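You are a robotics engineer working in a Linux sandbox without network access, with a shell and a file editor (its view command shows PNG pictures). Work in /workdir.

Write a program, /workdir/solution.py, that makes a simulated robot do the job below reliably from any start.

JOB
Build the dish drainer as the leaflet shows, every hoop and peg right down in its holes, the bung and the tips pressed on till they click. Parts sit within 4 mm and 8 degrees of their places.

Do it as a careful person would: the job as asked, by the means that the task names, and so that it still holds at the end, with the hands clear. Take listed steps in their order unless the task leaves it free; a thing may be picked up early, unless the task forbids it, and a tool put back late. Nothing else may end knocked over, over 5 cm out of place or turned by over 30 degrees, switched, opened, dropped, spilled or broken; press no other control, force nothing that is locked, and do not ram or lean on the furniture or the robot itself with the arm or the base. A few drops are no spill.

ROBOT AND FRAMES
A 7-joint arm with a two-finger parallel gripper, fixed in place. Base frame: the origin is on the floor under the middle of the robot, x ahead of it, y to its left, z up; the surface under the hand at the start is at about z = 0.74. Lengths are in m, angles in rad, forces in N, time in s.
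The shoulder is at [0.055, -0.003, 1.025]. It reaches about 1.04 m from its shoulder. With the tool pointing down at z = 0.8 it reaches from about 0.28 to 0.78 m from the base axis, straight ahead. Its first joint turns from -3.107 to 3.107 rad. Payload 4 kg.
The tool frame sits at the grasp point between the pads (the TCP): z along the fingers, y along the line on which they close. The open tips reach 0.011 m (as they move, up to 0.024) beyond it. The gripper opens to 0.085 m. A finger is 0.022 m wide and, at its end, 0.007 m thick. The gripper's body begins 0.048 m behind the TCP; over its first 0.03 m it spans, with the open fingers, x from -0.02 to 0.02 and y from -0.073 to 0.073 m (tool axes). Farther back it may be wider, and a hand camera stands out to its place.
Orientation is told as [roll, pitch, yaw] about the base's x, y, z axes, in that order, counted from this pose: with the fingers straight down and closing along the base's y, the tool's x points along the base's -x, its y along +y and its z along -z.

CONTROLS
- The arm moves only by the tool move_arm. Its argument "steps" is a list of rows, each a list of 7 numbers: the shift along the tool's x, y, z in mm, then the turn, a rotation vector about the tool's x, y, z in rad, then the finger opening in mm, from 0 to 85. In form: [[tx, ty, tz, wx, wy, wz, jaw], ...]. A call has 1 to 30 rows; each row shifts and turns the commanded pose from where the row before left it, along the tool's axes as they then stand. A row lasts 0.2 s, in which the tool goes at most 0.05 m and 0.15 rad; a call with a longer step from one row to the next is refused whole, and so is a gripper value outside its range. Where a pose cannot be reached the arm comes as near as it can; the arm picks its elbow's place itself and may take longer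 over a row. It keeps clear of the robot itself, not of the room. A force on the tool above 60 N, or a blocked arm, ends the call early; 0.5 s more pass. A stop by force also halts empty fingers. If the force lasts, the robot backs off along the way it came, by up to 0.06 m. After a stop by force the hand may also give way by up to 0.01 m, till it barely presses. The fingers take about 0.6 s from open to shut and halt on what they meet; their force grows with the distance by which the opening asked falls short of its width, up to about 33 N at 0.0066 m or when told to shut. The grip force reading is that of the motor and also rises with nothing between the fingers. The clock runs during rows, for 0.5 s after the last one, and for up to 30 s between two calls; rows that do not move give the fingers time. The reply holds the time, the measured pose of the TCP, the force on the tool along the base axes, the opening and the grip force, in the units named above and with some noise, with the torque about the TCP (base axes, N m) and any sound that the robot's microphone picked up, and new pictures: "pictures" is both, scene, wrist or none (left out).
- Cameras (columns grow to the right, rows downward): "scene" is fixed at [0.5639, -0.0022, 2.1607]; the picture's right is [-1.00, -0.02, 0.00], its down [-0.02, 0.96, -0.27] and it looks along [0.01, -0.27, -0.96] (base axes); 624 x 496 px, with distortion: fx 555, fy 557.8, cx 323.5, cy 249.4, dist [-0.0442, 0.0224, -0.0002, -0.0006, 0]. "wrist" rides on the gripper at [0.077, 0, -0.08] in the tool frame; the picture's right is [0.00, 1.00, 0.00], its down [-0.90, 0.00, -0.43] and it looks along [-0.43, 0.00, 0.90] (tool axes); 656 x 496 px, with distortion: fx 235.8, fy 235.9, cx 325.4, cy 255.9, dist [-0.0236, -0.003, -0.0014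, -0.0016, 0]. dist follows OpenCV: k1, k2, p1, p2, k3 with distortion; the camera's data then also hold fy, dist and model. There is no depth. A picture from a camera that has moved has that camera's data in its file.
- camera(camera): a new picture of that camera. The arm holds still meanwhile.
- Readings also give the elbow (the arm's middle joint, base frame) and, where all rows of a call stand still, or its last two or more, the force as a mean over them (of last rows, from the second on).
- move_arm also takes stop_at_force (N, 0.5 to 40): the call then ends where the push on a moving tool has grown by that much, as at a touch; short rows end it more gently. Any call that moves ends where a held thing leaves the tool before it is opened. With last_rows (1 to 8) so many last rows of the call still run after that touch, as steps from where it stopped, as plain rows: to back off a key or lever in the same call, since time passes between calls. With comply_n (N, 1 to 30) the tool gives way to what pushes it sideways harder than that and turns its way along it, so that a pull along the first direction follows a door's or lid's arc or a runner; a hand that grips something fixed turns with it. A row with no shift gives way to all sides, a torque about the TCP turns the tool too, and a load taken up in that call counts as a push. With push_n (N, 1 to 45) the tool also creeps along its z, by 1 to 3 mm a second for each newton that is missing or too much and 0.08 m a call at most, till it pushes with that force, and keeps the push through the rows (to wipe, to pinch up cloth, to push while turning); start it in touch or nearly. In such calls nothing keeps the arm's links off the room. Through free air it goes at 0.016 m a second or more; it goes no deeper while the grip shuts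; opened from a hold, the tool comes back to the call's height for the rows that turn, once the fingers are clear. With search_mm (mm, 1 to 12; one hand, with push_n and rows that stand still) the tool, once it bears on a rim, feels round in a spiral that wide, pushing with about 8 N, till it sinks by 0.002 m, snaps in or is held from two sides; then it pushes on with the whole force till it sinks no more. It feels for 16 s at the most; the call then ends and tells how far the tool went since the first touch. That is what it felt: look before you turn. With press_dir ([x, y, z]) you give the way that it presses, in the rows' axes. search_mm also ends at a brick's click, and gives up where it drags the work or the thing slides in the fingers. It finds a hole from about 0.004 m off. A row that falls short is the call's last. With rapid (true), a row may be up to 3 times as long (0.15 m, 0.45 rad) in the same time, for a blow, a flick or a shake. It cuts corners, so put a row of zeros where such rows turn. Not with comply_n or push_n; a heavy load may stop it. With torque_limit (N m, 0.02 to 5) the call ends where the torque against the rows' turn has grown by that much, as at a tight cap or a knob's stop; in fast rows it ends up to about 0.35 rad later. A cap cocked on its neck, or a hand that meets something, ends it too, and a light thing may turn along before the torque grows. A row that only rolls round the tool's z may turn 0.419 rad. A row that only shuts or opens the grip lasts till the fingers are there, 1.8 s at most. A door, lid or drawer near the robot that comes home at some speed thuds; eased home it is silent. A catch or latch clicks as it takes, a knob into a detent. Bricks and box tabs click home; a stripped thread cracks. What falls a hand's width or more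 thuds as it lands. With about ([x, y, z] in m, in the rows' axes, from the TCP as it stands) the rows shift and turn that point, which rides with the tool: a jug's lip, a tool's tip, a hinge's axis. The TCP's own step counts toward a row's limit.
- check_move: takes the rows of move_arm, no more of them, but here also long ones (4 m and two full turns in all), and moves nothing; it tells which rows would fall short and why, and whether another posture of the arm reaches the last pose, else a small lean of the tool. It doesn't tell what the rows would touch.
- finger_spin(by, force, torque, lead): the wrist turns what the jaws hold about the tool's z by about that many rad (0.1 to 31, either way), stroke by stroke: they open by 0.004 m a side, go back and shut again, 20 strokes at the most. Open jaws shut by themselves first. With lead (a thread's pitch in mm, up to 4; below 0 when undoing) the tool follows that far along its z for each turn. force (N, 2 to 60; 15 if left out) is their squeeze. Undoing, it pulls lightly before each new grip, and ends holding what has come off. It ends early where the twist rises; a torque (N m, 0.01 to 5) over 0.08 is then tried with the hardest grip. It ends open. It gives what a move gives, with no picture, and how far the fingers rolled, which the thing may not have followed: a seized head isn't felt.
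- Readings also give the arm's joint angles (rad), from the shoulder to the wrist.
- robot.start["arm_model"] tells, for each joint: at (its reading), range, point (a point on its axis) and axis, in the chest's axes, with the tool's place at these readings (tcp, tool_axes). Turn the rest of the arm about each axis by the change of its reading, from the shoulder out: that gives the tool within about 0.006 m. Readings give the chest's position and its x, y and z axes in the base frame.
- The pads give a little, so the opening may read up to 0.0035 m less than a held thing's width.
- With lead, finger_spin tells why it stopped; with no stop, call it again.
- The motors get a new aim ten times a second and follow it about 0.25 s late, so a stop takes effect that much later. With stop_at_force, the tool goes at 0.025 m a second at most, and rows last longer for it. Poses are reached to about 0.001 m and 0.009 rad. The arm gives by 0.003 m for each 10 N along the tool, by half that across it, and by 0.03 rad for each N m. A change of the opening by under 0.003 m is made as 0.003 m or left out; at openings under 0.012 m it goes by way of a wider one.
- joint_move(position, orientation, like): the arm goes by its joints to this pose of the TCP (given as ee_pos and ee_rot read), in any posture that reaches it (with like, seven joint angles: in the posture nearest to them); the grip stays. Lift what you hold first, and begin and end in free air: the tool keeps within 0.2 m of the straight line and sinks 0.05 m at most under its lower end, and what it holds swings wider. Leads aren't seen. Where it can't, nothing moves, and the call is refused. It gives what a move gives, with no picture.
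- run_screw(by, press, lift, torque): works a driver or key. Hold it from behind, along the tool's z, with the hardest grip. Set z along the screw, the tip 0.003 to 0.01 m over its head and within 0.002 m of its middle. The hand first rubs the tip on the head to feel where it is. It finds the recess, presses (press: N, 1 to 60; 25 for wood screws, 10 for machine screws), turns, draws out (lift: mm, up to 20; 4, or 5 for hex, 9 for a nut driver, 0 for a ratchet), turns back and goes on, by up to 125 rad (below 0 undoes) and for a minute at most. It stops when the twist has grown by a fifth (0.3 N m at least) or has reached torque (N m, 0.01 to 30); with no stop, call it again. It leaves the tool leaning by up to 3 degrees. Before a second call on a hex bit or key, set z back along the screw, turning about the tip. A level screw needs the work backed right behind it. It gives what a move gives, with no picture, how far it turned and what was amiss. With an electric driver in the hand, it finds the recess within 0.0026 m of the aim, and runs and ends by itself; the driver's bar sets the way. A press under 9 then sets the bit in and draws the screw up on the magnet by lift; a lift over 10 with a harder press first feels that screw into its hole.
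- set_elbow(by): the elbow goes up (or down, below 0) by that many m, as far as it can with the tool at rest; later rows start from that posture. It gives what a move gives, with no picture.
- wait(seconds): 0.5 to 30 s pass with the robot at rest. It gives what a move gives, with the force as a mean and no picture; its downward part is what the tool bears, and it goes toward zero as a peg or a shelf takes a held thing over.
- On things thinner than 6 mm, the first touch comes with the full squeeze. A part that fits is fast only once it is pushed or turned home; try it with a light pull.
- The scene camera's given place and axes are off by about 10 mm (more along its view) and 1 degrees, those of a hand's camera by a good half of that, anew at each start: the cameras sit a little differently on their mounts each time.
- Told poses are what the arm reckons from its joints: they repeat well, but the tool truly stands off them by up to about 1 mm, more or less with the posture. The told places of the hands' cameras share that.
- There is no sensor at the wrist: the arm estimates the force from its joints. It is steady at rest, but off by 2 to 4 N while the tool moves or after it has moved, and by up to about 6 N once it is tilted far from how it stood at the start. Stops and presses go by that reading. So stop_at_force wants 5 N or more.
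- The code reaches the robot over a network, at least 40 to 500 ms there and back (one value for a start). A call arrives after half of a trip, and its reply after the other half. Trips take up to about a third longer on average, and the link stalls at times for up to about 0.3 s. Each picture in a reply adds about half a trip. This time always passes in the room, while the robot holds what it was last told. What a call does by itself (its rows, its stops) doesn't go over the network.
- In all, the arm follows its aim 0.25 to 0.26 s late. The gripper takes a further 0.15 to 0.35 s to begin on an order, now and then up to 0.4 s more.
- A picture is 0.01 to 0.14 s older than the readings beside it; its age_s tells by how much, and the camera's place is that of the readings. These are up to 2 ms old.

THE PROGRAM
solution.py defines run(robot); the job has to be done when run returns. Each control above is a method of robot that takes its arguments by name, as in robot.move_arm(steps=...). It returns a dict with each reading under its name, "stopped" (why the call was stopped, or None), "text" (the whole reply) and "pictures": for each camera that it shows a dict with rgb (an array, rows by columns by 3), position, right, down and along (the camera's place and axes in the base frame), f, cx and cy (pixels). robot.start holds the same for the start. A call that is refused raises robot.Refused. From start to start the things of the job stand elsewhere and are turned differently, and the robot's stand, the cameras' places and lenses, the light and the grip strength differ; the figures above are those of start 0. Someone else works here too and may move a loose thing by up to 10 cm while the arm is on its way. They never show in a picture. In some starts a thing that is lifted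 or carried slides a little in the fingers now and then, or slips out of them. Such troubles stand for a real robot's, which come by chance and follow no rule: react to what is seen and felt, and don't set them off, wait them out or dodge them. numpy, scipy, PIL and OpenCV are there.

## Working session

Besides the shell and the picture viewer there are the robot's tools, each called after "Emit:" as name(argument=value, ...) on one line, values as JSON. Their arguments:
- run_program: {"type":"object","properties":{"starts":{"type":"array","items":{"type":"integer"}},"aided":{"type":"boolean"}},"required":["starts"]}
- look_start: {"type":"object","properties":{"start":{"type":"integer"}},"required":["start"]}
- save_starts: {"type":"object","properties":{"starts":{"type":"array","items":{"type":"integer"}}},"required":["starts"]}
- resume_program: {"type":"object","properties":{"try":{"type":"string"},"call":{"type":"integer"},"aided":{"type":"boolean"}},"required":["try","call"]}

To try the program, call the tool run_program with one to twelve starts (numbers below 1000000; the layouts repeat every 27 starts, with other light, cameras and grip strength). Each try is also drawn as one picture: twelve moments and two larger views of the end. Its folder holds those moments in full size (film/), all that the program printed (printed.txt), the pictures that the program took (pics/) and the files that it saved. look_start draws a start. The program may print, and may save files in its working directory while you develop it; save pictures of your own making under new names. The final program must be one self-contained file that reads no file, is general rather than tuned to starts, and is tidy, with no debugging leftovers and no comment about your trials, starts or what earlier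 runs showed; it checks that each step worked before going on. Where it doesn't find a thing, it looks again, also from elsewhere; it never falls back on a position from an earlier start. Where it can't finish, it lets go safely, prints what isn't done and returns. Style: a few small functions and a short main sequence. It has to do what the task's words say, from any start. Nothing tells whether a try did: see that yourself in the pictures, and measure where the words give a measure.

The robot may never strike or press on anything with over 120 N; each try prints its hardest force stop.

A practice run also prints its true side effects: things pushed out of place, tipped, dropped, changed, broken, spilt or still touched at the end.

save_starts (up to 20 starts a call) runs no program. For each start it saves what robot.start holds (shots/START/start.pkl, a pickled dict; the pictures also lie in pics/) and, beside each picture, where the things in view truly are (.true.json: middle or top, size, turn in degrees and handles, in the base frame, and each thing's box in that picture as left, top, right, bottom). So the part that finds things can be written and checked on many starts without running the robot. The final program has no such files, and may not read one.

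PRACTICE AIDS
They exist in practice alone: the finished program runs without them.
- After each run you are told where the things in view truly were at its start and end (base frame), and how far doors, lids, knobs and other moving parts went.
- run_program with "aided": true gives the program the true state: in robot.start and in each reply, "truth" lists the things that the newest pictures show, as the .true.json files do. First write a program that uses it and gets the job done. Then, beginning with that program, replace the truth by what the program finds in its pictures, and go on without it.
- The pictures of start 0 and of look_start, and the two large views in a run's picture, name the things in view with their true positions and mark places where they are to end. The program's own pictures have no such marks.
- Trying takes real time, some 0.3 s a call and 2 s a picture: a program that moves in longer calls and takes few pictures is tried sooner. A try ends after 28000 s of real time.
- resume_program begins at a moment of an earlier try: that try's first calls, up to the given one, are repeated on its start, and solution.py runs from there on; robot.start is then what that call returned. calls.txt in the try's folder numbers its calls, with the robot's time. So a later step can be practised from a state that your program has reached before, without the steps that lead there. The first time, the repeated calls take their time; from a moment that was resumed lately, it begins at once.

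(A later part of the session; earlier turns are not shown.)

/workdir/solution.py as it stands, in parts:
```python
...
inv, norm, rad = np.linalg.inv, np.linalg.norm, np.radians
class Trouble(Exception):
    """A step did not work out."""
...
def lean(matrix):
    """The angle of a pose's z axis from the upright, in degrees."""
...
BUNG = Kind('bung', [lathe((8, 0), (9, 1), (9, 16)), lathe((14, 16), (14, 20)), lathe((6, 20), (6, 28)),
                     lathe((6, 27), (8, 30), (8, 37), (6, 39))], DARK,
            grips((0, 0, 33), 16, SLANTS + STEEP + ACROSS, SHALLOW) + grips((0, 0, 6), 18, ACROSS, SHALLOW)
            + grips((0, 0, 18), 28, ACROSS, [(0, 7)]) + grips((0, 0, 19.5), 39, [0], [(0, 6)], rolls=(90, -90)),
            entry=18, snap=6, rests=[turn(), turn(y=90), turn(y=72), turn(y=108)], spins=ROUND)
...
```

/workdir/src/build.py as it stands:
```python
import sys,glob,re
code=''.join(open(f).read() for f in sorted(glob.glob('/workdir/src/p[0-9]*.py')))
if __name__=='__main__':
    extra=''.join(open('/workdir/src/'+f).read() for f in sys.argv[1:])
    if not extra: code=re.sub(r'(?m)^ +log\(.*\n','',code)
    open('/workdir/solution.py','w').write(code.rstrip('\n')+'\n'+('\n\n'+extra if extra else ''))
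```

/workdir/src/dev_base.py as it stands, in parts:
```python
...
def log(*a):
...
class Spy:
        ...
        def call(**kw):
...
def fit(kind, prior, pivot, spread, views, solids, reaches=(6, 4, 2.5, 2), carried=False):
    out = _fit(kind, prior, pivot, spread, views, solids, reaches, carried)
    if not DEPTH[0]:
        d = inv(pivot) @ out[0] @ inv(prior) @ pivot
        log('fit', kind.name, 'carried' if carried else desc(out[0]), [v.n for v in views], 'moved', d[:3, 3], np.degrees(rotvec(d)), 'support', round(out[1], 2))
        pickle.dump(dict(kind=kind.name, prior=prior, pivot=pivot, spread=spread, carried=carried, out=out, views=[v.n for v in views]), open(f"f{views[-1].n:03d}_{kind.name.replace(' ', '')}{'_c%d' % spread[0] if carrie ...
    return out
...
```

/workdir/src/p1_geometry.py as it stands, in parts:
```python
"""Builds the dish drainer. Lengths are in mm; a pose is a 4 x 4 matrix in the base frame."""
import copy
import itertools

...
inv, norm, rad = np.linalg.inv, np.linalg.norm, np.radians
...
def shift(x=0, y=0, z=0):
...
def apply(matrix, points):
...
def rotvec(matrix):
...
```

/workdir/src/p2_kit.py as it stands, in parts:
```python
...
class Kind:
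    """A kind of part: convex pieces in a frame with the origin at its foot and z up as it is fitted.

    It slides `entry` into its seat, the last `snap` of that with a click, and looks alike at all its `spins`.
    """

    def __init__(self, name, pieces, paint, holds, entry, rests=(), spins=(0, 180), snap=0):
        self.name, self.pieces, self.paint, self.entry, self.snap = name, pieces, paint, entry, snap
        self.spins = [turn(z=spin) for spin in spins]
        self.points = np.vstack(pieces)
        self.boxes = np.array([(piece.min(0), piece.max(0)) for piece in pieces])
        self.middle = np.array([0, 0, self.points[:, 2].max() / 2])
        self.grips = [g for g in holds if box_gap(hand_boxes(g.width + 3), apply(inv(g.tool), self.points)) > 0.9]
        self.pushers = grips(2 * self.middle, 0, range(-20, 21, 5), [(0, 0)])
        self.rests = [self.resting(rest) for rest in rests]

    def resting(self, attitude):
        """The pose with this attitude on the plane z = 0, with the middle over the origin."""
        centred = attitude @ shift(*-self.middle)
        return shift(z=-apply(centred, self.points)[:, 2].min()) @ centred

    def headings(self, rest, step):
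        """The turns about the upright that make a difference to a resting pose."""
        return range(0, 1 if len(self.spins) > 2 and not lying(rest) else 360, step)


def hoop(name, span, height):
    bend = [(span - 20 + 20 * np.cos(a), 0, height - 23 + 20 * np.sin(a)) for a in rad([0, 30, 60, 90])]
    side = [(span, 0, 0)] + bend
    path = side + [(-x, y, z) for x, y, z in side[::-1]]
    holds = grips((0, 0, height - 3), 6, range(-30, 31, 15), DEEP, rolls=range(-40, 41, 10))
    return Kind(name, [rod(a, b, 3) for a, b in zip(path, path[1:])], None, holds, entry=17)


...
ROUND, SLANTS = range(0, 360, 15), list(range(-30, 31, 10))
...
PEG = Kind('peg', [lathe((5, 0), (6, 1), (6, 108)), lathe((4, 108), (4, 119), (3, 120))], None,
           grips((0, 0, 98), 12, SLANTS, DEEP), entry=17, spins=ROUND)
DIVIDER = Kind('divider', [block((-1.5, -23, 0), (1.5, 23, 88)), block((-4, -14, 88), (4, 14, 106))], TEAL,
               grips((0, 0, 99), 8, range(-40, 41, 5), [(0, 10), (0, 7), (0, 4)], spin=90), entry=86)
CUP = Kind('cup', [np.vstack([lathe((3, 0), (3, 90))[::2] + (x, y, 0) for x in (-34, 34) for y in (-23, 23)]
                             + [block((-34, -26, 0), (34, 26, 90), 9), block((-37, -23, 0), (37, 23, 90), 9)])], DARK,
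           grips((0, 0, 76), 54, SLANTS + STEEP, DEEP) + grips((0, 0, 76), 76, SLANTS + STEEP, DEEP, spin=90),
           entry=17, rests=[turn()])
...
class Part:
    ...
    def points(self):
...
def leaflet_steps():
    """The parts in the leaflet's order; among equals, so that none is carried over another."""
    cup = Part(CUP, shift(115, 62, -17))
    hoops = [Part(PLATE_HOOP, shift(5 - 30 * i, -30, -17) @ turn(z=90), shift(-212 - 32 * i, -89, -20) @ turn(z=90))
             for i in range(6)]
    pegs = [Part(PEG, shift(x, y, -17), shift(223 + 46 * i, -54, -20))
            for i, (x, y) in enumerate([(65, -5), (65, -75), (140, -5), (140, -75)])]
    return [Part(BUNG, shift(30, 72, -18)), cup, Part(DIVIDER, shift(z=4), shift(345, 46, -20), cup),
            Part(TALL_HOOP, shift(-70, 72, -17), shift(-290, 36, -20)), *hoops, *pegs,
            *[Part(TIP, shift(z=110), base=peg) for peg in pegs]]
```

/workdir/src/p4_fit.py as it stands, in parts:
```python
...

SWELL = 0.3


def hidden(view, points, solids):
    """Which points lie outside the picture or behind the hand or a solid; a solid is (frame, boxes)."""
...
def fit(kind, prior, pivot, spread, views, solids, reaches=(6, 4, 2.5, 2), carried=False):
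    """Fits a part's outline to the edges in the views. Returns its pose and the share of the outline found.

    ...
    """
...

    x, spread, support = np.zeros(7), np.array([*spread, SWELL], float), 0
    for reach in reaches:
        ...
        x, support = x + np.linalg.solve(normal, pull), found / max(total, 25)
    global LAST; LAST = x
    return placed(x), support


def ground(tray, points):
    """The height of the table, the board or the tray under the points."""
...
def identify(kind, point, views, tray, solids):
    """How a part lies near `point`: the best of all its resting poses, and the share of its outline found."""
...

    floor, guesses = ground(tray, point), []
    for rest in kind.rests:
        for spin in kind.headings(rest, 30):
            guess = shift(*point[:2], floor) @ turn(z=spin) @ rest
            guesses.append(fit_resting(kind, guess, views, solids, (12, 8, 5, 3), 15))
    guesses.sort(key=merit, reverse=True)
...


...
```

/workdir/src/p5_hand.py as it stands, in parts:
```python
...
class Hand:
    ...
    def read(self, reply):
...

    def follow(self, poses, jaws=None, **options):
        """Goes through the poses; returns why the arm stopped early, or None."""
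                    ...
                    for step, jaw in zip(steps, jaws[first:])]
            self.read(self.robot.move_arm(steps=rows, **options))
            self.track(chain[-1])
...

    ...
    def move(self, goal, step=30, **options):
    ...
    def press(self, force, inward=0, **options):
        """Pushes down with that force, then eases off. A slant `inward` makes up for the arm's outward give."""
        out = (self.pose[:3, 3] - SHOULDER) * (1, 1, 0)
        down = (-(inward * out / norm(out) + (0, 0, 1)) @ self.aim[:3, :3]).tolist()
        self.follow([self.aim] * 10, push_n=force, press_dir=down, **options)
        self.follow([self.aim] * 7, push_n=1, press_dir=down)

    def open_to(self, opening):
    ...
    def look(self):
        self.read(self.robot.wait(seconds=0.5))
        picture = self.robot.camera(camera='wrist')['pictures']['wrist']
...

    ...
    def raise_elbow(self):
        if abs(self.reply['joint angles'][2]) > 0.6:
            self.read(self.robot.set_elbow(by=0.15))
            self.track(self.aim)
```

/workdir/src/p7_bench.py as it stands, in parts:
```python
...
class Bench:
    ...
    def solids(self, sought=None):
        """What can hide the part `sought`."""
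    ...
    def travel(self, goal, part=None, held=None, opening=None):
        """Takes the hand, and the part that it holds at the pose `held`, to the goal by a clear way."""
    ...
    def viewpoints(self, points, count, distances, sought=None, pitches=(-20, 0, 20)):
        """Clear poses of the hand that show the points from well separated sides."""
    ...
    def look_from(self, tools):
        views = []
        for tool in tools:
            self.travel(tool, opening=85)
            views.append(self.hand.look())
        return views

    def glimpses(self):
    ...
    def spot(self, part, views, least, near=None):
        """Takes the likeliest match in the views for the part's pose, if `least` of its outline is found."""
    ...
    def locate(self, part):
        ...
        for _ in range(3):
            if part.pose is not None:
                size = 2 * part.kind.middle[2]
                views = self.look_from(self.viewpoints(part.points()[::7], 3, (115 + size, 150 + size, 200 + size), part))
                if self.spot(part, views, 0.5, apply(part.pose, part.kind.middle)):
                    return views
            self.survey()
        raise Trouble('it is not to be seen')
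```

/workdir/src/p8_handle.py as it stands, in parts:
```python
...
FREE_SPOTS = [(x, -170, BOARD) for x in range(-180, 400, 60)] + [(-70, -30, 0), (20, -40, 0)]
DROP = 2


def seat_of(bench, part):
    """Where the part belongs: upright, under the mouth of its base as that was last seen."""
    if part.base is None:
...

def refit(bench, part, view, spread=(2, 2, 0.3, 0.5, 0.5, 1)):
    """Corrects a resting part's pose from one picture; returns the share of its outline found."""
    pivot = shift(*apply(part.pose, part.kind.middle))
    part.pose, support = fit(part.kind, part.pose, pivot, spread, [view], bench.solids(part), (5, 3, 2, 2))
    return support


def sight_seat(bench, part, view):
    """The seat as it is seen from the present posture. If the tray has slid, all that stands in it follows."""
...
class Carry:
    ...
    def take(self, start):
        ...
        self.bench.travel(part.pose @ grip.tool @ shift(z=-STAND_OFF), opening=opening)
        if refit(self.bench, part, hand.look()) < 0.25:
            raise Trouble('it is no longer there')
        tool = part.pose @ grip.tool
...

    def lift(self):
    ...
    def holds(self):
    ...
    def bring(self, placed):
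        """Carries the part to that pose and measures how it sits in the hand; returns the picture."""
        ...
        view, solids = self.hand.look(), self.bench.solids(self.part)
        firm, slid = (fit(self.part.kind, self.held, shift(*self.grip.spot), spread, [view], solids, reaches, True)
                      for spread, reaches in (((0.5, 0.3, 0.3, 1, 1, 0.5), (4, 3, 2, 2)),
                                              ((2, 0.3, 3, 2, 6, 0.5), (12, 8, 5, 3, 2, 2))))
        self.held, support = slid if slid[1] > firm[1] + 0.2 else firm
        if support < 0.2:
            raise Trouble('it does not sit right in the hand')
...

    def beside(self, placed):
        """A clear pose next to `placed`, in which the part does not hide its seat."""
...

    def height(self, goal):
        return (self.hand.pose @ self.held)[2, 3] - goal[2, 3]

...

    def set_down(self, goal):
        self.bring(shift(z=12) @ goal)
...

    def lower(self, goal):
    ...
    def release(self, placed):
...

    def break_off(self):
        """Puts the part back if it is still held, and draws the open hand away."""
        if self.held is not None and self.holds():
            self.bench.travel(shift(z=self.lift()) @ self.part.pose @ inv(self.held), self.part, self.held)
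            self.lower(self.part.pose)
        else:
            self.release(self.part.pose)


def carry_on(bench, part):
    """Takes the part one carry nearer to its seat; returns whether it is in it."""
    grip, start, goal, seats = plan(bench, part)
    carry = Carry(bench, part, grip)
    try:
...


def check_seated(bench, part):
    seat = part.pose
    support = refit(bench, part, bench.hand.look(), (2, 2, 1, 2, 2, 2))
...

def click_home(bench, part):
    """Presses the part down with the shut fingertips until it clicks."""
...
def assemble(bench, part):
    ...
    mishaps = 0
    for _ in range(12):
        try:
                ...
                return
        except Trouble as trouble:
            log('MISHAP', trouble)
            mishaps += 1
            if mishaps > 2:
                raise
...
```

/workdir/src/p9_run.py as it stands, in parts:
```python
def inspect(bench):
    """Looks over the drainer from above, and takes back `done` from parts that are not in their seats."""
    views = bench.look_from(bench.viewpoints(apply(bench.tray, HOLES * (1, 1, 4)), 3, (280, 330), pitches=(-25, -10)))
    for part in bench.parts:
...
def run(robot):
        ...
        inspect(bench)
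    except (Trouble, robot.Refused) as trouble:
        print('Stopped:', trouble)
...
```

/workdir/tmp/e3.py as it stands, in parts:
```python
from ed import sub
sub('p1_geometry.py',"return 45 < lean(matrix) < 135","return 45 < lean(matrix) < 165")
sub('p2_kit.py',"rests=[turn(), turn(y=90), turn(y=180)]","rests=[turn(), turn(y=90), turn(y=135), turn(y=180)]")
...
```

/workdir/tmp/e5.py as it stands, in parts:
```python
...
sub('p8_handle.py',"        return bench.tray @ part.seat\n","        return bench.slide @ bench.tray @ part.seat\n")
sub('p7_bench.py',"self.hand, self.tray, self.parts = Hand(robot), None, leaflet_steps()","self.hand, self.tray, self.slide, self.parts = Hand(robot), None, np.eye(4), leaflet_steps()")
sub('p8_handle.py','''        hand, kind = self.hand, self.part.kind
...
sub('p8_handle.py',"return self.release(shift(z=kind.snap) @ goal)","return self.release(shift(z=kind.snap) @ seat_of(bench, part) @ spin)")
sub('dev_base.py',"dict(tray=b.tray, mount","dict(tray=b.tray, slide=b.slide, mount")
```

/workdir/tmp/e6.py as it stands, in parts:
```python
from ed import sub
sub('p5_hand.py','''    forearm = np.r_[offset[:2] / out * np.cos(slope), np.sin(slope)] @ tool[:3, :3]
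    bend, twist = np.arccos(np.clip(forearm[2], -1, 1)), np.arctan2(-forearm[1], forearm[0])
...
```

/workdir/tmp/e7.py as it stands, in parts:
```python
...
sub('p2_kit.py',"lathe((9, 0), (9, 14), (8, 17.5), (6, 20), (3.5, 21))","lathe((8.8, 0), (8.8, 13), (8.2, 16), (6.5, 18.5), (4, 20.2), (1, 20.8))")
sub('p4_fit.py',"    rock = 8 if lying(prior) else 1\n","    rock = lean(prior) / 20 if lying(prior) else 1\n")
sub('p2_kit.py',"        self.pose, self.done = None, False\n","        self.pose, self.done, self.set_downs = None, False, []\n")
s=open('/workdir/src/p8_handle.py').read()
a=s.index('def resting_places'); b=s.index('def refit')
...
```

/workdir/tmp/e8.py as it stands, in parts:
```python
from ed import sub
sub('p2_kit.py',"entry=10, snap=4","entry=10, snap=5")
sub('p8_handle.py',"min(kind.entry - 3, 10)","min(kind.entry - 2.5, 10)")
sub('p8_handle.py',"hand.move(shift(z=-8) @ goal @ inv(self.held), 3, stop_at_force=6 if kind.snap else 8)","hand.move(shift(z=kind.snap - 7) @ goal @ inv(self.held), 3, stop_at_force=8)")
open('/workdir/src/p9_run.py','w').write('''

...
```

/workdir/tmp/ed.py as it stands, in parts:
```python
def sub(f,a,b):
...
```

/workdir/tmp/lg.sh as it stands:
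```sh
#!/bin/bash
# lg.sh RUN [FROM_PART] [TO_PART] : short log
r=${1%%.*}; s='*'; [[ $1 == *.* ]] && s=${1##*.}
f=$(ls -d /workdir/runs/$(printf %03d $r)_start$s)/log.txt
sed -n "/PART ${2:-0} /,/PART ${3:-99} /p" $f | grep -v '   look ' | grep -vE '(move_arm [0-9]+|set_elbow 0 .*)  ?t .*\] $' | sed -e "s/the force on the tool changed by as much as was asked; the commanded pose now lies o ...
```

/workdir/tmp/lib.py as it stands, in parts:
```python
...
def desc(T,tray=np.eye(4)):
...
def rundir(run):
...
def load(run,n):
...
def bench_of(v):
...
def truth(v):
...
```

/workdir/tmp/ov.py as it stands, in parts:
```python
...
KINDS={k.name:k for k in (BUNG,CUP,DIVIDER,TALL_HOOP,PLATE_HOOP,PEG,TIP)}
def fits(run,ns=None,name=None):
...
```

```bash
cd /workdir/tmp && for s in 5 13 15 2 22; do echo "## $s"; W=200 bash lg.sh 22.$s 1 3 | grep -E "truth cutlery|truth cup|placed|fit cup \[1|fit divider carried|touch|pressed|searched" | tail -12 | cut -c1-150; done; python3 ov.py 22.22 48-49; cp a.png b.png; python3 ov.py 22.5 36;  python3 - <<'E'
import cv2,numpy as np
a=cv2.imread('/workdir/tmp/a.png');b=cv2.imread('/workdir/tmp/b.png')
print(a.shape,b.shape)
cv2.imwrite('/workdir/tmp/a.png',np.vstack([b[:380,:1140],a[:380,:1140]]))
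E
```

```text
## 5
[144] touch [ 0.3 -0.9  0.7] lean 0.1 dir -109 spin 0.3
[148] fit cup [114.7  63.2 -15.8] lean 0.5 dir -97 spin -179.7 [34] moved [ 0.8 -0.3  1.2] [-0.4 -0.3  0.3] support 0.87
[148] placed [ 0.3 -1.2  1.2] lean 0.5 dir 83 spin 0.3 0.8655536986672631
[148]    truth cutlery cup [113.5  62.5  28.1] yaw 45.0 tilt 0 [0.757, 0.847]
[148]    truth cup divider [345.5  46.5  33.1] yaw -135.0 tilt 2 [0.754, 0.86]
[158] fit divider carried [36] moved [-0.4  0.1  0. ] [-0.1 -0.2 -0.2] support 0.43
[158] fit divider carried [36] moved [-2.8  0.2  3. ] [0.6 0.2 0.3] support 0.51
[158] fit cup [113.5  62.2 -16.7] lean 0.3 dir 13 spin 179.7 [36] moved [1.1 0.7 0.3] [ 0.3 -0.2 -0.3] support 0.49
[161] touch [-0.5 -1.1 -0.4] lean 0.1 dir -142 spin -0.1
[165] placed [ 0.5 -0.6 -0.9] lean 0.4 dir -123 spin 0.2 0.8614915729889037
[165]    truth cup divider [113.5  63.9  40.1] yaw -135.0 tilt 0 [0.761, 0.867]
## 13
[142] touch [ 0.4 -0.7  0.6] lean 0.1 dir -169 spin -0.0
[146] fit cup [115.5  64.  -15.7] lean 0.9 dir -111 spin -179.4 [30] moved [ 0.8 -1.2  1.3] [-0.8 -0.4  0.6] support 0.79
[146] placed [-0.5 -2.   1.3] lean 0.9 dir 69 spin 0.6 0.7943382500150252
[146]    truth cutlery cup [114.7  62.5  28.1] yaw -135.0 tilt 0 [0.757, 0.847]
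[146]    truth cup divider [345.2  45.8  33.1] yaw -135.0 tilt 0 [0.754, 0.86]
[156] fit divider carried [32] moved [0.  0.1 0.2] [-0.  -0.4  0.2] support 0.64
[156] fit divider carried [32] moved [-3.8  0.4  3.8] [0.2 1.  0. ] support 0.71
[156] fit cup [114.8  62.8 -16.6] lean 0.3 dir -45 spin 179.6 [32] moved [ 0.4 -0.4  0.4] [-0.  -0.3 -0.4] support 0.77
[159] touch [ 0.1 -0.7 -0.9] lean 0.0 dir -16 spin 0.2
[163] placed [ 0.4 -0.3 -1. ] lean 0.1 dir 131 spin 0.3 0.7755967823880819
[163]    truth cup divider [114.7  62.5  40.1] yaw -135.0 tilt 0 [0.761, 0.867]
## 15
[105] touch [-0.2 -1.2 -0.7] lean 0.1 dir -166 spin -0.2
[109] fit cup [115.1  63.9 -15.5] lean 0.4 dir -102 spin 179.7 [30] moved [ 1.1 -1.1  1.5] [-0.3 -0.2 -0.3] support 0.89
[109] placed [-0.1 -1.9  1.5] lean 0.4 dir 78 spin -0.3 0.8898446902803551
[109]    truth cutlery cup [115.3  62.2  27.9] yaw 44.0 tilt 0 [0.757, 0.847]
[109]    truth cup divider [346.6  46.5  32.9] yaw -135.0 tilt 2 [0.754, 0.86]
[119] fit divider carried [32] moved [0.3 0.3 0.2] [ 0.7 -0.6  0. ] support 0.62
[119] fit divider carried [32] moved [-3.8  0.3  4.3] [0.7 1.2 0.1] support 0.67
[119] fit cup [114.8  63.1 -16.5] lean 0.4 dir -47 spin 179.3 [32] moved [ 0.6 -0.6  0.5] [-0.  -0.4 -0.7] support 0.73
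[122] touch [-0.2  0.2 -0.1] lean 0.2 dir -15 spin -0.4
[126] placed [-0.1  0.5 -0.9] lean 1.1 dir -94 spin -0.1 0.8301501932373052
[126]    truth cup divider [115.3  63.6  39.9] yaw -136.0 tilt 0 [0.761, 0.867]
## 2
[138] touch [-0.4 -0.3  0.4] lean 0.3 dir -61 spin 0.1
[142] fit cup [115.4  63.3 -15.9] lean 0.4 dir -94 spin -179.9 [34] moved [ 0.5 -0.9  1.1] [-0.3 -0.3  0.1] support 0.91
[142] placed [-0.4 -1.3  1.1] lean 0.4 dir 86 spin 0.1 0.9123785468337516
[142]    truth cutlery cup [114.7  62.3  28.2] yaw 45.0 tilt 0 [0.757, 0.847]
[142]    truth cup divider [346.7  45.9  33.2] yaw -135.0 tilt 2 [0.754, 0.86]
[152] fit divider carried [36] moved [0.3 0.3 0.2] [ 0.6 -0.1 -0.3] support 0.63
[152] fit divider carried [36] moved [-3.2  0.5  3.1] [ 0.6  1.  -0.2] support 0.7
[152] fit cup [115.1  62.7 -16.6] lean 0.3 dir -44 spin 179.6 [36] moved [ 0.2 -0.5  0.4] [ 0.  -0.3 -0.4] support 0.79
[155] touch [-1.2  0.7 -0.3] lean 0.2 dir -65 spin -0.2
[159] placed [-0.1 -0.2 -0.4] lean 0.3 dir 141 spin 0.3 0.7444135018850426
[159]    truth cup divider [114.7  60.9  40.2] yaw -135.0 tilt 0 [0.761, 0.867]
## 22
[215] fit cup [115.3  64.4 -16.7] lean 0.5 dir 46 spin -179.0 [49] moved [-0.  -1.6  0.1] [0.3 0.1 1.4] support 0.45
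[217] touch [ 0.1  0.3 81.3] lean 0.3 dir -113 spin -0.2
[219] pressed [-0.1  0.4 82.3] lean 0.2 dir -119 spin -0.2
[220]    move_arm 10 {'push_n': 10, 'search_mm': 3} t 550.1 [114.1  57.2 182. ] F [-4.5, -1.0, 9.1] w 7.9 ['the tool went since the first touch: [0.00
[221] searched [ 3.  -1.2 81. ] lean 0.1 dir 19 spin -0.1
[225] fit divider carried [50] moved [ 0.1 -0.   0. ] [-0.1 -0.5 -0.1] support 0.5
[225] fit divider carried [50] moved [ 1.2 -0.1 -0.1] [-0.1 -7.8 -0. ] support 0.6
[225] fit cup [113.9  64.8 -16.6] lean 0.6 dir 55 spin -179.0 [50] moved [1.3 0.7 0.1] [0.1 0.1 0. ] support 0.55
[227] touch [ 0.1  0.7 80.6] lean 0.3 dir -80 spin 0.1
[229] pressed [-0.1  0.7 84.5] lean 0.3 dir -80 spin 0.1
[230]    move_arm 10 {'push_n': 10, 'search_mm': 3} t 582.0 [115.1  54.2 180.5] F [1.1, 1.1, 9.2] w 7.9 ['the tool went since the first touch: [-0.002
[231] searched [-2.   3.3 79.1] lean 0.3 dir -148 spin -0.7
(380, 1140, 3) (760, 1900, 3)
```

View /workdir/tmp/a.png

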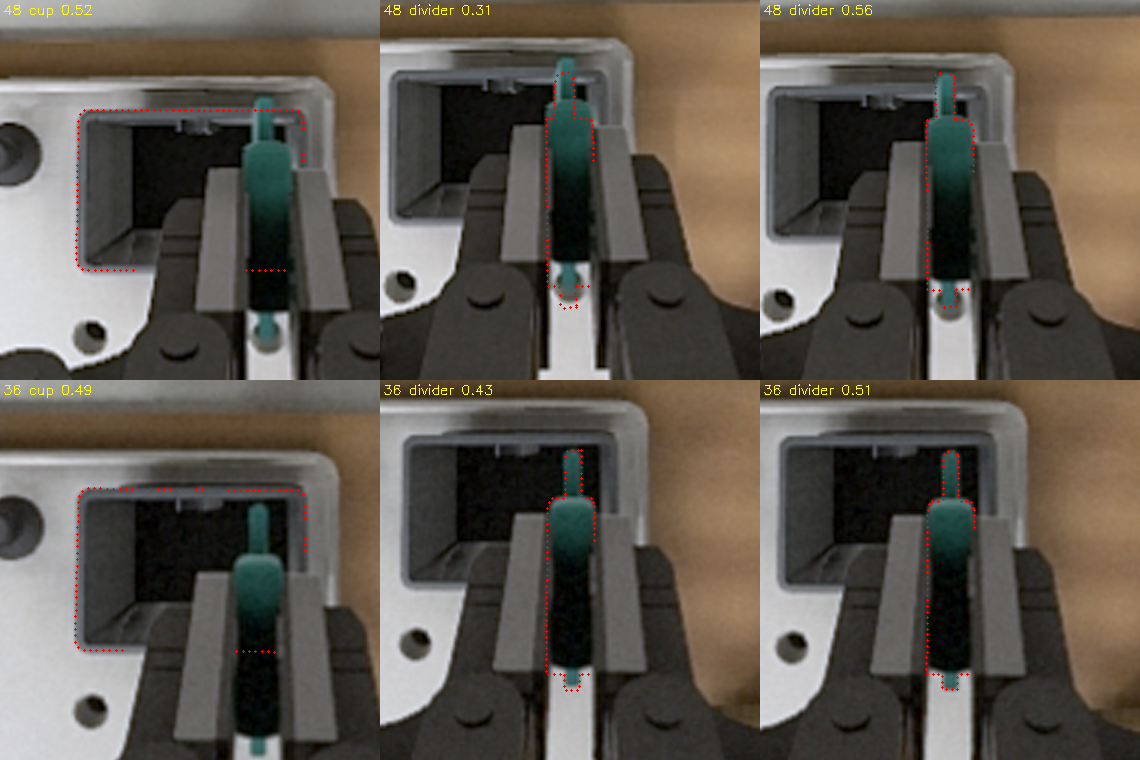

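```bash
cd /workdir/tmp && python3 - <<'E'
from ed import sub
# fit
sub('p4_fit.py','''SWELL = 0.3


''','')
sub('p4_fit.py','np.array([*spread, SWELL], float)','np.array([*spread, 0.4])')
sub('p4_fit.py','''    global LAST; LAST = x
''','')
sub('p4_fit.py','''    floor, guesses = ground(tray, point), []
''','''    floor, guesses, reach = ground(tray, point), [], max(12, kind.middle[2] / 2)
''')
sub('p4_fit.py','(12, 8, 5, 3), 15))','np.geomspace(reach, 3, int(reach / 3)), 15))')
# kit
sub('p2_kit.py','''    It slides `entry` into its seat, the last `snap` of that with a click, and looks alike at all its `spins`.
    """

    def __init__(self, name, pieces, paint, holds, entry, rests=(), spins=(0, 180), snap=0):
        self.name, self.pieces, self.paint, self.entry, self.snap = name, pieces, paint, entry, snap
''','''    It slides `entry` into its seat, the last `snap` of that with a click, and looks alike at all its `spins`.
    Standing in holes, it may lean by `play` degrees about its x and y.
    """

    def __init__(self, name, pieces, paint, holds, entry, rests=(), spins=(0, 180), snap=0, play=None):
        self.name, self.pieces, self.paint = name, pieces, paint
        self.entry, self.snap, self.play = entry, snap, play
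''')
sub('p2_kit.py','None, holds, entry=17)','None, holds, entry=17, play=(1.5, 0.3))')
sub('p2_kit.py','entry=17, spins=ROUND)','entry=17, spins=ROUND, play=(1, 1))')
sub('p2_kit.py','spin=90), entry=86)','spin=90), entry=86,\n               play=(0.3, 3))')
sub('p2_kit.py','shift(-212 - 32 * i, -89, -20)','shift(-212 - 32 * i, -90, -20)')
sub('p2_kit.py','shift(-290, 36, -20)','shift(-290, 35, -20)')
# hand
sub('p5_hand.py','''        """Pushes down with that force, then eases off. A slant `inward` makes up for the arm's outward give."""
''','''        """Pushes down with that force, then eases off; returns the pose at full force.

        A slant `inward` makes up for the arm's outward give.
        """
''')
sub('p5_hand.py','''        self.follow([self.aim] * 7, push_n=1, press_dir=down)
''','''        deepest = self.pose
        self.follow([self.aim] * 7, push_n=3, press_dir=down)
        return deepest
''')
# bench
sub('p7_bench.py','''        views = []
        for tool in tools:
            self.travel(tool, opening=85)
            views.append(self.hand.look())
        return views
''','''        """Pictures from those of the poses that the hand gets to."""
        views = []
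        for tool in tools:
            with contextlib.suppress(Trouble):
                self.travel(tool, opening=85)
                views.append(self.hand.look())
        return views or [self.hand.look()]

    def look_closely(self, part):
        size = 2 * part.kind.middle[2]
        return self.look_from(self.viewpoints(part.points()[::7], 3, (115 + size, 150 + size, 200 + size), part))
''')
sub('p7_bench.py','''            if part.pose is not None:
                size = 2 * part.kind.middle[2]
                views = self.look_from(self.viewpoints(part.points()[::7], 3, (115 + size, 150 + size, 200 + size), part))
                if self.spot(part, views, 0.5, apply(part.pose, part.kind.middle)):
                    return views
''','''            if part.pose is not None and self.spot(part, self.look_closely(part), 0.45, apply(part.pose, part.kind.middle)):
                return
''')
sub('p1_geometry.py','import copy\n','import contextlib\nimport copy\n')
E
cat > t39.py <<'E'
from lib import *
import re
for run in ['22.10','22.22','22.13','22.5','22.15','22.2']:
    l=[l for l in open(rundir(run)+'/log.txt') if 'identify cup' in l][0]
    m=re.search(r'identify (\w+) \[(.*?)\] \[(.*?)\] -> (.*)',l)
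    vs=[load(run,int(n)) for n in m[3].split(',')]; b=bench_of(vs[0]); t=time.time()
    T,s=identify(CUP,apply(b.tray,[float(x) for x in m[2].split()]),vs,b.tray,b.solids(b.parts[1]))
    print(run,desc(T,b.tray),round(s,2),round(time.time()-t,1),'|',m[4],[t[1] for t in truth(vs[0]) if 'cutlery' in t[0]])
E
python3 t39.py; ls ../shots | wc -l
```

```text
22.10 [270.5  86.8 -24.3] lean 0.5 dir -14 spin 165.5 0.6 1.3 | [283.3  94.5 -23.8] lean 0.9 dir -25 spin -106.3 0.21 3.2s [array([271.65,  86.49,  20.89])]
22.22 [237.1  96.7 -23.3] lean 0.5 dir 2 spin 38.1 0.83 1.4 | [238.   96.8 -24.1] lean 0.9 dir 107 spin 37.8 0.76 2.0s [array([236.98,  95.33,  20.84])]
22.13 [238.8  86.5 -24.1] lean 1.1 dir 66 spin 17.2 0.66 1.6 | [238.9  86.7 -24.1] lean 0.9 dir 60 spin -162.8 0.64 3.4s [array([239.08,  86.69,  21.1 ])]
22.5 [254.2  73.2 -24.9] lean 0.2 dir 46 spin 40.5 0.83 1.4 | [254.1  72.8 -24.5] lean 0.3 dir 65 spin 40.2 0.81 2.5s [array([252.81,  72.28,  21.15])]
22.15 [260.5  -7.  -24.1] lean 1.1 dir 64 spin -0.1 0.57 1.7 | [260.3  -7.4 -24.3] lean 1.4 dir 57 spin -180.0 0.5 1.1s [array([259.73,  -6.75,  20.91])]
22.2 [235.   33.  -24.6] lean 1.1 dir 106 spin 162.3 0.63 1.7 | [235.   33.  -24.6] lean 1.3 dir 109 spin -17.8 0.63 2.2s [array([234.25,  33.59,  21.19])]
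27
```

```bash
cd /workdir/tmp && cat > t40.py <<'E'
from ov import *
import collections,os
from multiprocessing import Pool
H=[((0.5,0.3,0.3,1,1,0.5),(4,3,2,2)),((2,0.3,3,1,1,0.5),(12,8,5,3,2,2)),((2,0.3,3,2,6,0.5),(12,8,5,3,2,2))]
def job(run):
    out=[]
    for d in fits(run):
        if not d['carried'] or d['spread'][0]>1: continue
        v=load(run,d['n']); k=KINDS[d['kind']]; b=bench_of(v)
        P=v.tool@d['prior']; cand=[p for p in b.parts if not p.done and p.kind is k]
        r=[]
        for sp,re in H:
            T,s=fit(k,d['prior'],d['pivot'],sp,[v],b.solids(cand[0]),re,True)
            m=inv(d['pivot'])@T@inv(d['prior'])@d['pivot']
            foot=(v.tool@T)[:3,3]-P[:3,3]
            r.append((s,foot,np.degrees(rotvec(m))[1]))
        out.append((run,d['n'],k.name,r))
    return out
runs=[f"{int(os.path.basename(p)[:3])}.{p.split('start')[-1]}" for p in sorted(glob.glob('/workdir/runs/0[12][0-9]_start*')) if int(os.path.basename(p)[:3])>=17]
R=sum(Pool(2).map(job,runs),[])
st=collections.defaultdict(list)
for run,n,k,r in R:
    st[k].append([r[0][0],r[1][0]-r[0][0],r[2][0]-r[0][0]])
    if max(r[1][0],r[2][0])-r[0][0]>0.09: print(run,n,k,' | '.join(f"{s:.2f} {np.round(f,1)} {a:.1f}" for s,f,a in r))
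for k,v in st.items(): v=np.array(v); print(k,len(v),v.mean(0),v.std(0),v.min(0))
E
python3 t40.py
```

```text
17.0 16 bung 0.60 [-1.4  0.9  0.9] -1.2 | 0.70 [-2.2  0.3  2.5] -0.7 | 0.75 [-2.3  0.6  2.6] -2.2
17.0 91 tip 0.50 [-0.1  0.8  0.3] -0.2 | 0.46 [-3.1  5.5 -3.2] -1.4 | 0.89 [-1.5  3.3  6.1] -32.3
17.1 44 plate hoop 0.74 [-2.  -1.7  0.1] -0.1 | 0.82 [-1.6 -2.   2.4] -0.2 | 0.83 [-1.7 -2.   2.6] -0.3
17.3 39 divider 0.58 [ 0.7  1.  -0.2] -0.3 | 0.73 [-0.   1.5 -4.4] 0.5 | 0.72 [ 0.1  1.4 -5. ] 0.8
17.3 97 tip 0.49 [0.1 0.5 0.1] -0.4 | 0.57 [-3.8  5.1 -4.7] -1.6 | 0.78 [-2.1  3.2  3.5] -26.0
18.8 28 cup 0.39 [ 0.4 -0.7 -0.1] 0.5 | 0.64 [ 0.1 -0.4 -4.5] 0.2 | 0.64 [ 0.1 -0.5 -4.5] 0.2
18.8 29 cup 0.38 [ 0.6 -0.7 -0.4] 0.4 | 0.50 [-0.2 -0.1 -4.4] -0.3 | 0.50 [-0.3 -0.  -4.5] -0.3
19.5 22 bung 0.73 [-0.2 -0.5 -0. ] -0.1 | 0.73 [-0.6 -0.3 -0.9] -0.1 | 0.84 [-1.6  1.1  3.1] -6.8
22.13 17 bung 0.00 [ 0.1  0.1 -0.1] -0.1 | 0.89 [-1.7 -4.5  0.8] 2.2 | 0.93 [-2.  -4.6  1.1] 2.9
22.13 29 cup 0.51 [-0.2 -0.7 -0.3] 0.2 | 0.60 [-0.6  0.  -1.6] -0.0 | 0.60 [-0.6  0.  -1.6] -0.0
22.13 53 plate hoop 0.49 [-1.8 -1.1 -0.1] -0.1 | 0.62 [-2.5  0.3  0.7] -0.5 | 0.63 [-2.7  0.4  0.6] -0.7
22.22 23 bung 0.63 [ 1.3 -0.6 -0.4] 1.0 | 0.72 [ 1.5 -0.9 -1.1] -0.1 | 0.73 [ 1.4 -0.9 -1.2] -0.1
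22.22 40 cup 0.38 [ 0.2 -1.   0.1] -0.2 | 0.55 [-1.3 -2.6 -0.1] -1.9 | 0.58 [-5.3 -7.6  2. ] -6.1
22.22 48 divider 0.31 [0.9 0.5 0.1] 0.1 | 0.60 [ 3.2 -2.3 -1.8] 0.4 | 0.57 [ 4.5 -3.7 -1.6] 1.7
22.22 50 divider 0.52 [-0.6  0.4  0. ] -0.5 | 0.49 [-0.7  0.6  1. ] -0.4 | 0.61 [-8.4  8.1  2.4] -7.3
22.5 28 cup 0.36 [-1.9 -2.4 -0. ] -1.8 | 0.42 [-3.2 -4.2 -0.7] -3.3 | 0.46 [-5.3 -7.  -0.1] -5.7
bung 40 [0.74 0.04 0.04] [0.15 0.14 0.15] [ 0.   -0.03 -0.04]
cup 16 [0.5  0.04 0.05] [0.09 0.08 0.08] [ 0.36 -0.11 -0.07]
divider 12 [0.57 0.06 0.08] [0.12 0.08 0.06] [ 0.31 -0.03  0.04]
tall hoop 10 [ 0.66 -0.07 -0.07] [0.09 0.1  0.11] [ 0.57 -0.22 -0.21]
plate hoop 54 [ 0.76 -0.02 -0.02] [0.08 0.07 0.07] [ 0.49 -0.24 -0.23]
peg 32 [ 0.8  -0.03 -0.04] [0.07 0.08 0.08] [ 0.65 -0.32 -0.32]
tip 53 [0.66 0.01 0.01] [0.07 0.03 0.08] [ 0.45 -0.04 -0.12]
```

```bash
cd /workdir/tmp && python3 - <<'E'
from ed import sub
sub('p8_handle.py','''def refit(bench, part, view, spread=(2, 2, 0.3, 0.5, 0.5, 1)):
    """Corrects a resting part's pose from one picture; returns the share of its outline found."""
    pivot = shift(*apply(part.pose, part.kind.middle))
    part.pose, support = fit(part.kind, part.pose, pivot, spread, [view], bench.solids(part), (5, 3, 2, 2))
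    return support
''','''def refit(bench, part, view):
    """Corrects a resting part's pose from one picture; returns whether it is there."""
    kind = part.kind
    pivot = part.pose if kind.play else shift(*apply(part.pose, kind.middle))
    spread = (1.3, 1.3, 0.3, *(kind.play or (0.5, 0.5)), 1)
    seen, support = fit(kind, part.pose, pivot, spread, [view], bench.solids(part), (6, 4, 2.5, 2, 2))
    part.pose = seen if support > 0.25 else part.pose
    return support > 0.25


def in_place(bench, part, views):
    """Whether the part is seen at its pose, in these views or else from close by."""
    def shown(views):
        pivot = shift(*apply(part.pose, part.kind.middle))
        seen, support = fit(part.kind, part.pose, pivot, (2, 2, 1.5, 2, 2, 2), views, bench.solids(part))
        error = inv(pivot) @ seen @ inv(part.pose) @ pivot
        log('placed', desc(error, np.eye(4)), support)
        return support > 0.35 and norm(error[:3, 3]) < 4 and lean(error) < 8

    return shown(views) or shown(bench.look_closely(part))
''')
sub('p8_handle.py','''        if refit(self.bench, part, hand.look()) < 0.25:
''','''        if not refit(self.bench, part, hand.look()):
''')
sub('p8_handle.py','''        firm, slid = (fit(self.part.kind, self.held, shift(*self.grip.spot), spread, [view], solids, reaches, True)
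                      for spread, reaches in (((0.5, 0.3, 0.3, 1, 1, 0.5), (4, 3, 2, 2)),
                                              ((2, 0.3, 3, 2, 6, 0.5), (12, 8, 5, 3, 2, 2))))
        self.held, support = slid if slid[1] > firm[1] + 0.2 else firm
''','''        fits = [(*fit(self.part.kind, self.held, shift(*self.grip.spot), spread, [view], solids, reaches, True), doubt)
                for spread, reaches, doubt in HOLDS]
        self.held, support, _ = max(fits, key=lambda found: found[1] - found[2])
''')
sub('p8_handle.py','''DROP = 2
''','''DROP = 2
HOLDS = [((0.5, 0.3, 0.3, 1, 1, 0.5), (4, 3, 2, 2), 0),  # a part may sit as it was gripped,
         ((2, 0.3, 3, 1, 1, 0.5), (12, 8, 5, 3, 2, 2), 0.12),  # or have slid,
         ((2, 0.3, 3, 2, 6, 0.5), (12, 8, 5, 3, 2, 2), 0.22)]  # or have swung too: spread, reaches, doubt
''')
s=open('/workdir/src/p8_handle.py').read()
a=s.index('    def height(self, goal):'); b=s.index('    def set_down(')
s=s[:a]+'''    def insert(self, goal):
        """Lowers the part into its hole, as far as it goes without a click; returns whether it entered."""
        hand, kind = self.hand, self.part.kind
        hand.move(shift(z=kind.snap - 7) @ goal @ inv(self.held), 3, stop_at_force=8)
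        log('touch', desc(inv(goal) @ hand.pose @ self.held, np.eye(4)))
        tool, entered = hand.pose, min(kind.entry - 2.5, 10)
        for height, options in ((kind.snap + 2, {}), (entered, {'search_mm': 3})):
            if self.holds() and (tool @ self.held - goal)[2, 3] > height:
                tool = hand.press(10, **options)
                log('searched' if options else 'pressed', desc(inv(goal) @ tool @ self.held, np.eye(4)))
        if not self.holds():
            raise Trouble('it slipped out')
        return (tool @ self.held - goal)[2, 3] < entered

    def put_in(self, goal):
        """Takes the part to its seat and sets it in, looking again if it does not enter."""
        bench, hand, part, kind = self.bench, self.hand, self.part, self.part.kind
        hover, spin = shift(z=kind.entry + 12), inv(seat_of(bench, part)) @ goal
        for _ in range(3):
            goal = sight_seat(bench, part, self.bring(self.beside(hover @ goal))) @ spin
            hand.move(hover @ goal @ inv(self.held), 10)
            if self.insert(goal):
                if kind is BUNG and lean(self.held) > 145:
                    hand.press(24, inward=0.2)
                    log('pushed', desc(inv(goal) @ hand.pose @ self.held, np.eye(4)))
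                return self.release(shift(z=kind.snap * ('snap' not in hand.heard)) @ seat_of(bench, part) @ spin)
            hand.move(shift(z=(hover @ goal - hand.pose @ self.held)[2, 3]) @ hand.aim, 4, stop_at_force=15)
        raise Trouble('it does not go in')

'''+s[b:]
a=s.index('    def break_off('); b=s.index('def carry_on(')
s=s[:a]+'''    def break_off(self):
        """Puts the part back if it is still held, and draws the open hand away."""
        back = self.part.pose
        if self.held is None or not self.holds():
            return self.release(back)
        with contextlib.suppress(Trouble):
            self.bench.travel(shift(z=self.lift()) @ back @ inv(self.held), self.part, self.held)
            if self.part.kind.play and self.insert(back):
                return self.release(back)
        self.lower(back)


'''+s[b:]
a=s.index('def check_seated('); b=s.index('def click_home(')
s=s[:a]+s[b:]
open('/workdir/src/p8_handle.py','w').write(s)
sub('p8_handle.py','''            check_seated(bench, part)
''','''            if not in_place(bench, part, [bench.hand.look()]):
                raise Trouble('it is not seen in its seat')
''')
sub('p8_handle.py','''    for _ in range(12):''','''    for _ in range(16):''')
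sub('p8_handle.py','''            if mishaps > 2:''','''            if mishaps > 5:''')
sub('p9_run.py','''        pivot = shift(*apply(part.pose, part.kind.middle))
        seen, support = fit(part.kind, part.pose, pivot, (2, 2, 2, 2, 2, 2), views, bench.solids(part))
        log('inspect', part.kind.name, desc(inv(part.pose) @ seen, np.eye(4)), round(support, 2))
''','''        part.done = in_place(bench, part, views)
''')
sub('p9_run.py','''    views = bench''','''    log('=== PART 18 inspect')
    views = bench''')
sub('p9_run.py','except (Trouble, robot.Refused) as trouble','except Trouble as trouble')
sub('p5_hand.py','''    def follow(self''','''    def call(self, control, **arguments):
        try:
            self.read(getattr(self.robot, control)(**arguments))
        except self.robot.Refused as refusal:
            raise Trouble(refusal) from None

    def follow(self''')
sub('p5_hand.py','self.read(self.robot.move_arm(steps=rows, **options))',"self.call('move_arm', steps=rows, **options)")
sub('p5_hand.py','self.read(self.robot.wait(seconds=0.5))',"self.call('wait', seconds=0.5)")
sub('p5_hand.py','self.read(self.robot.set_elbow(by=0.15))',"self.call('set_elbow', by=0.15)")
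sub('dev_base.py',"'_c%d' % spread[0] if carried else ''","'_c%d%d' % (spread[0], spread[4]) if carried else ''")
E
cd .. && python3 src/build.py dev_base.py dev_run.py && python3 -c "import ast;ast.parse(open('solution.py').read())"; ls runs | tail -8; python3 - <<'E'
import json,glob,numpy as np
for s in range(27):
    f=glob.glob(f'/workdir/shots/{s}/pics/*scene.true.json') or glob.glob(f'/workdir/shots/{s}/*scene.true.json')
    if s==0: print(f, open(f[0]).read()[:400])
E
```

```text
020_start8
021_start8
022_start10
022_start13
022_start15
022_start2
022_start22
022_start5
['/workdir/shots/0/pics/000_scene.true.json'] {"time_s": 0.0, "things": [{"name": "plate hoop", "centre": [0.752, -0.141, 0.803], "size": [0.006, 0.098, 0.099], "yaw": -135.0, "tilt": 0, "foot_top_z": [0.754, 0.853], "box": [239, 335, 269, 366]}, {"name": "plate hoop", "centre": [0.729, -0.163, 0.803], "size": [0.006, 0.098, 0.099], "yaw": -135.0, "tilt": 0, "foot_top_z": [0.754, 0.853], "box": [248, 326, 279, 357]}, {"name": "plate hoop", "c
```

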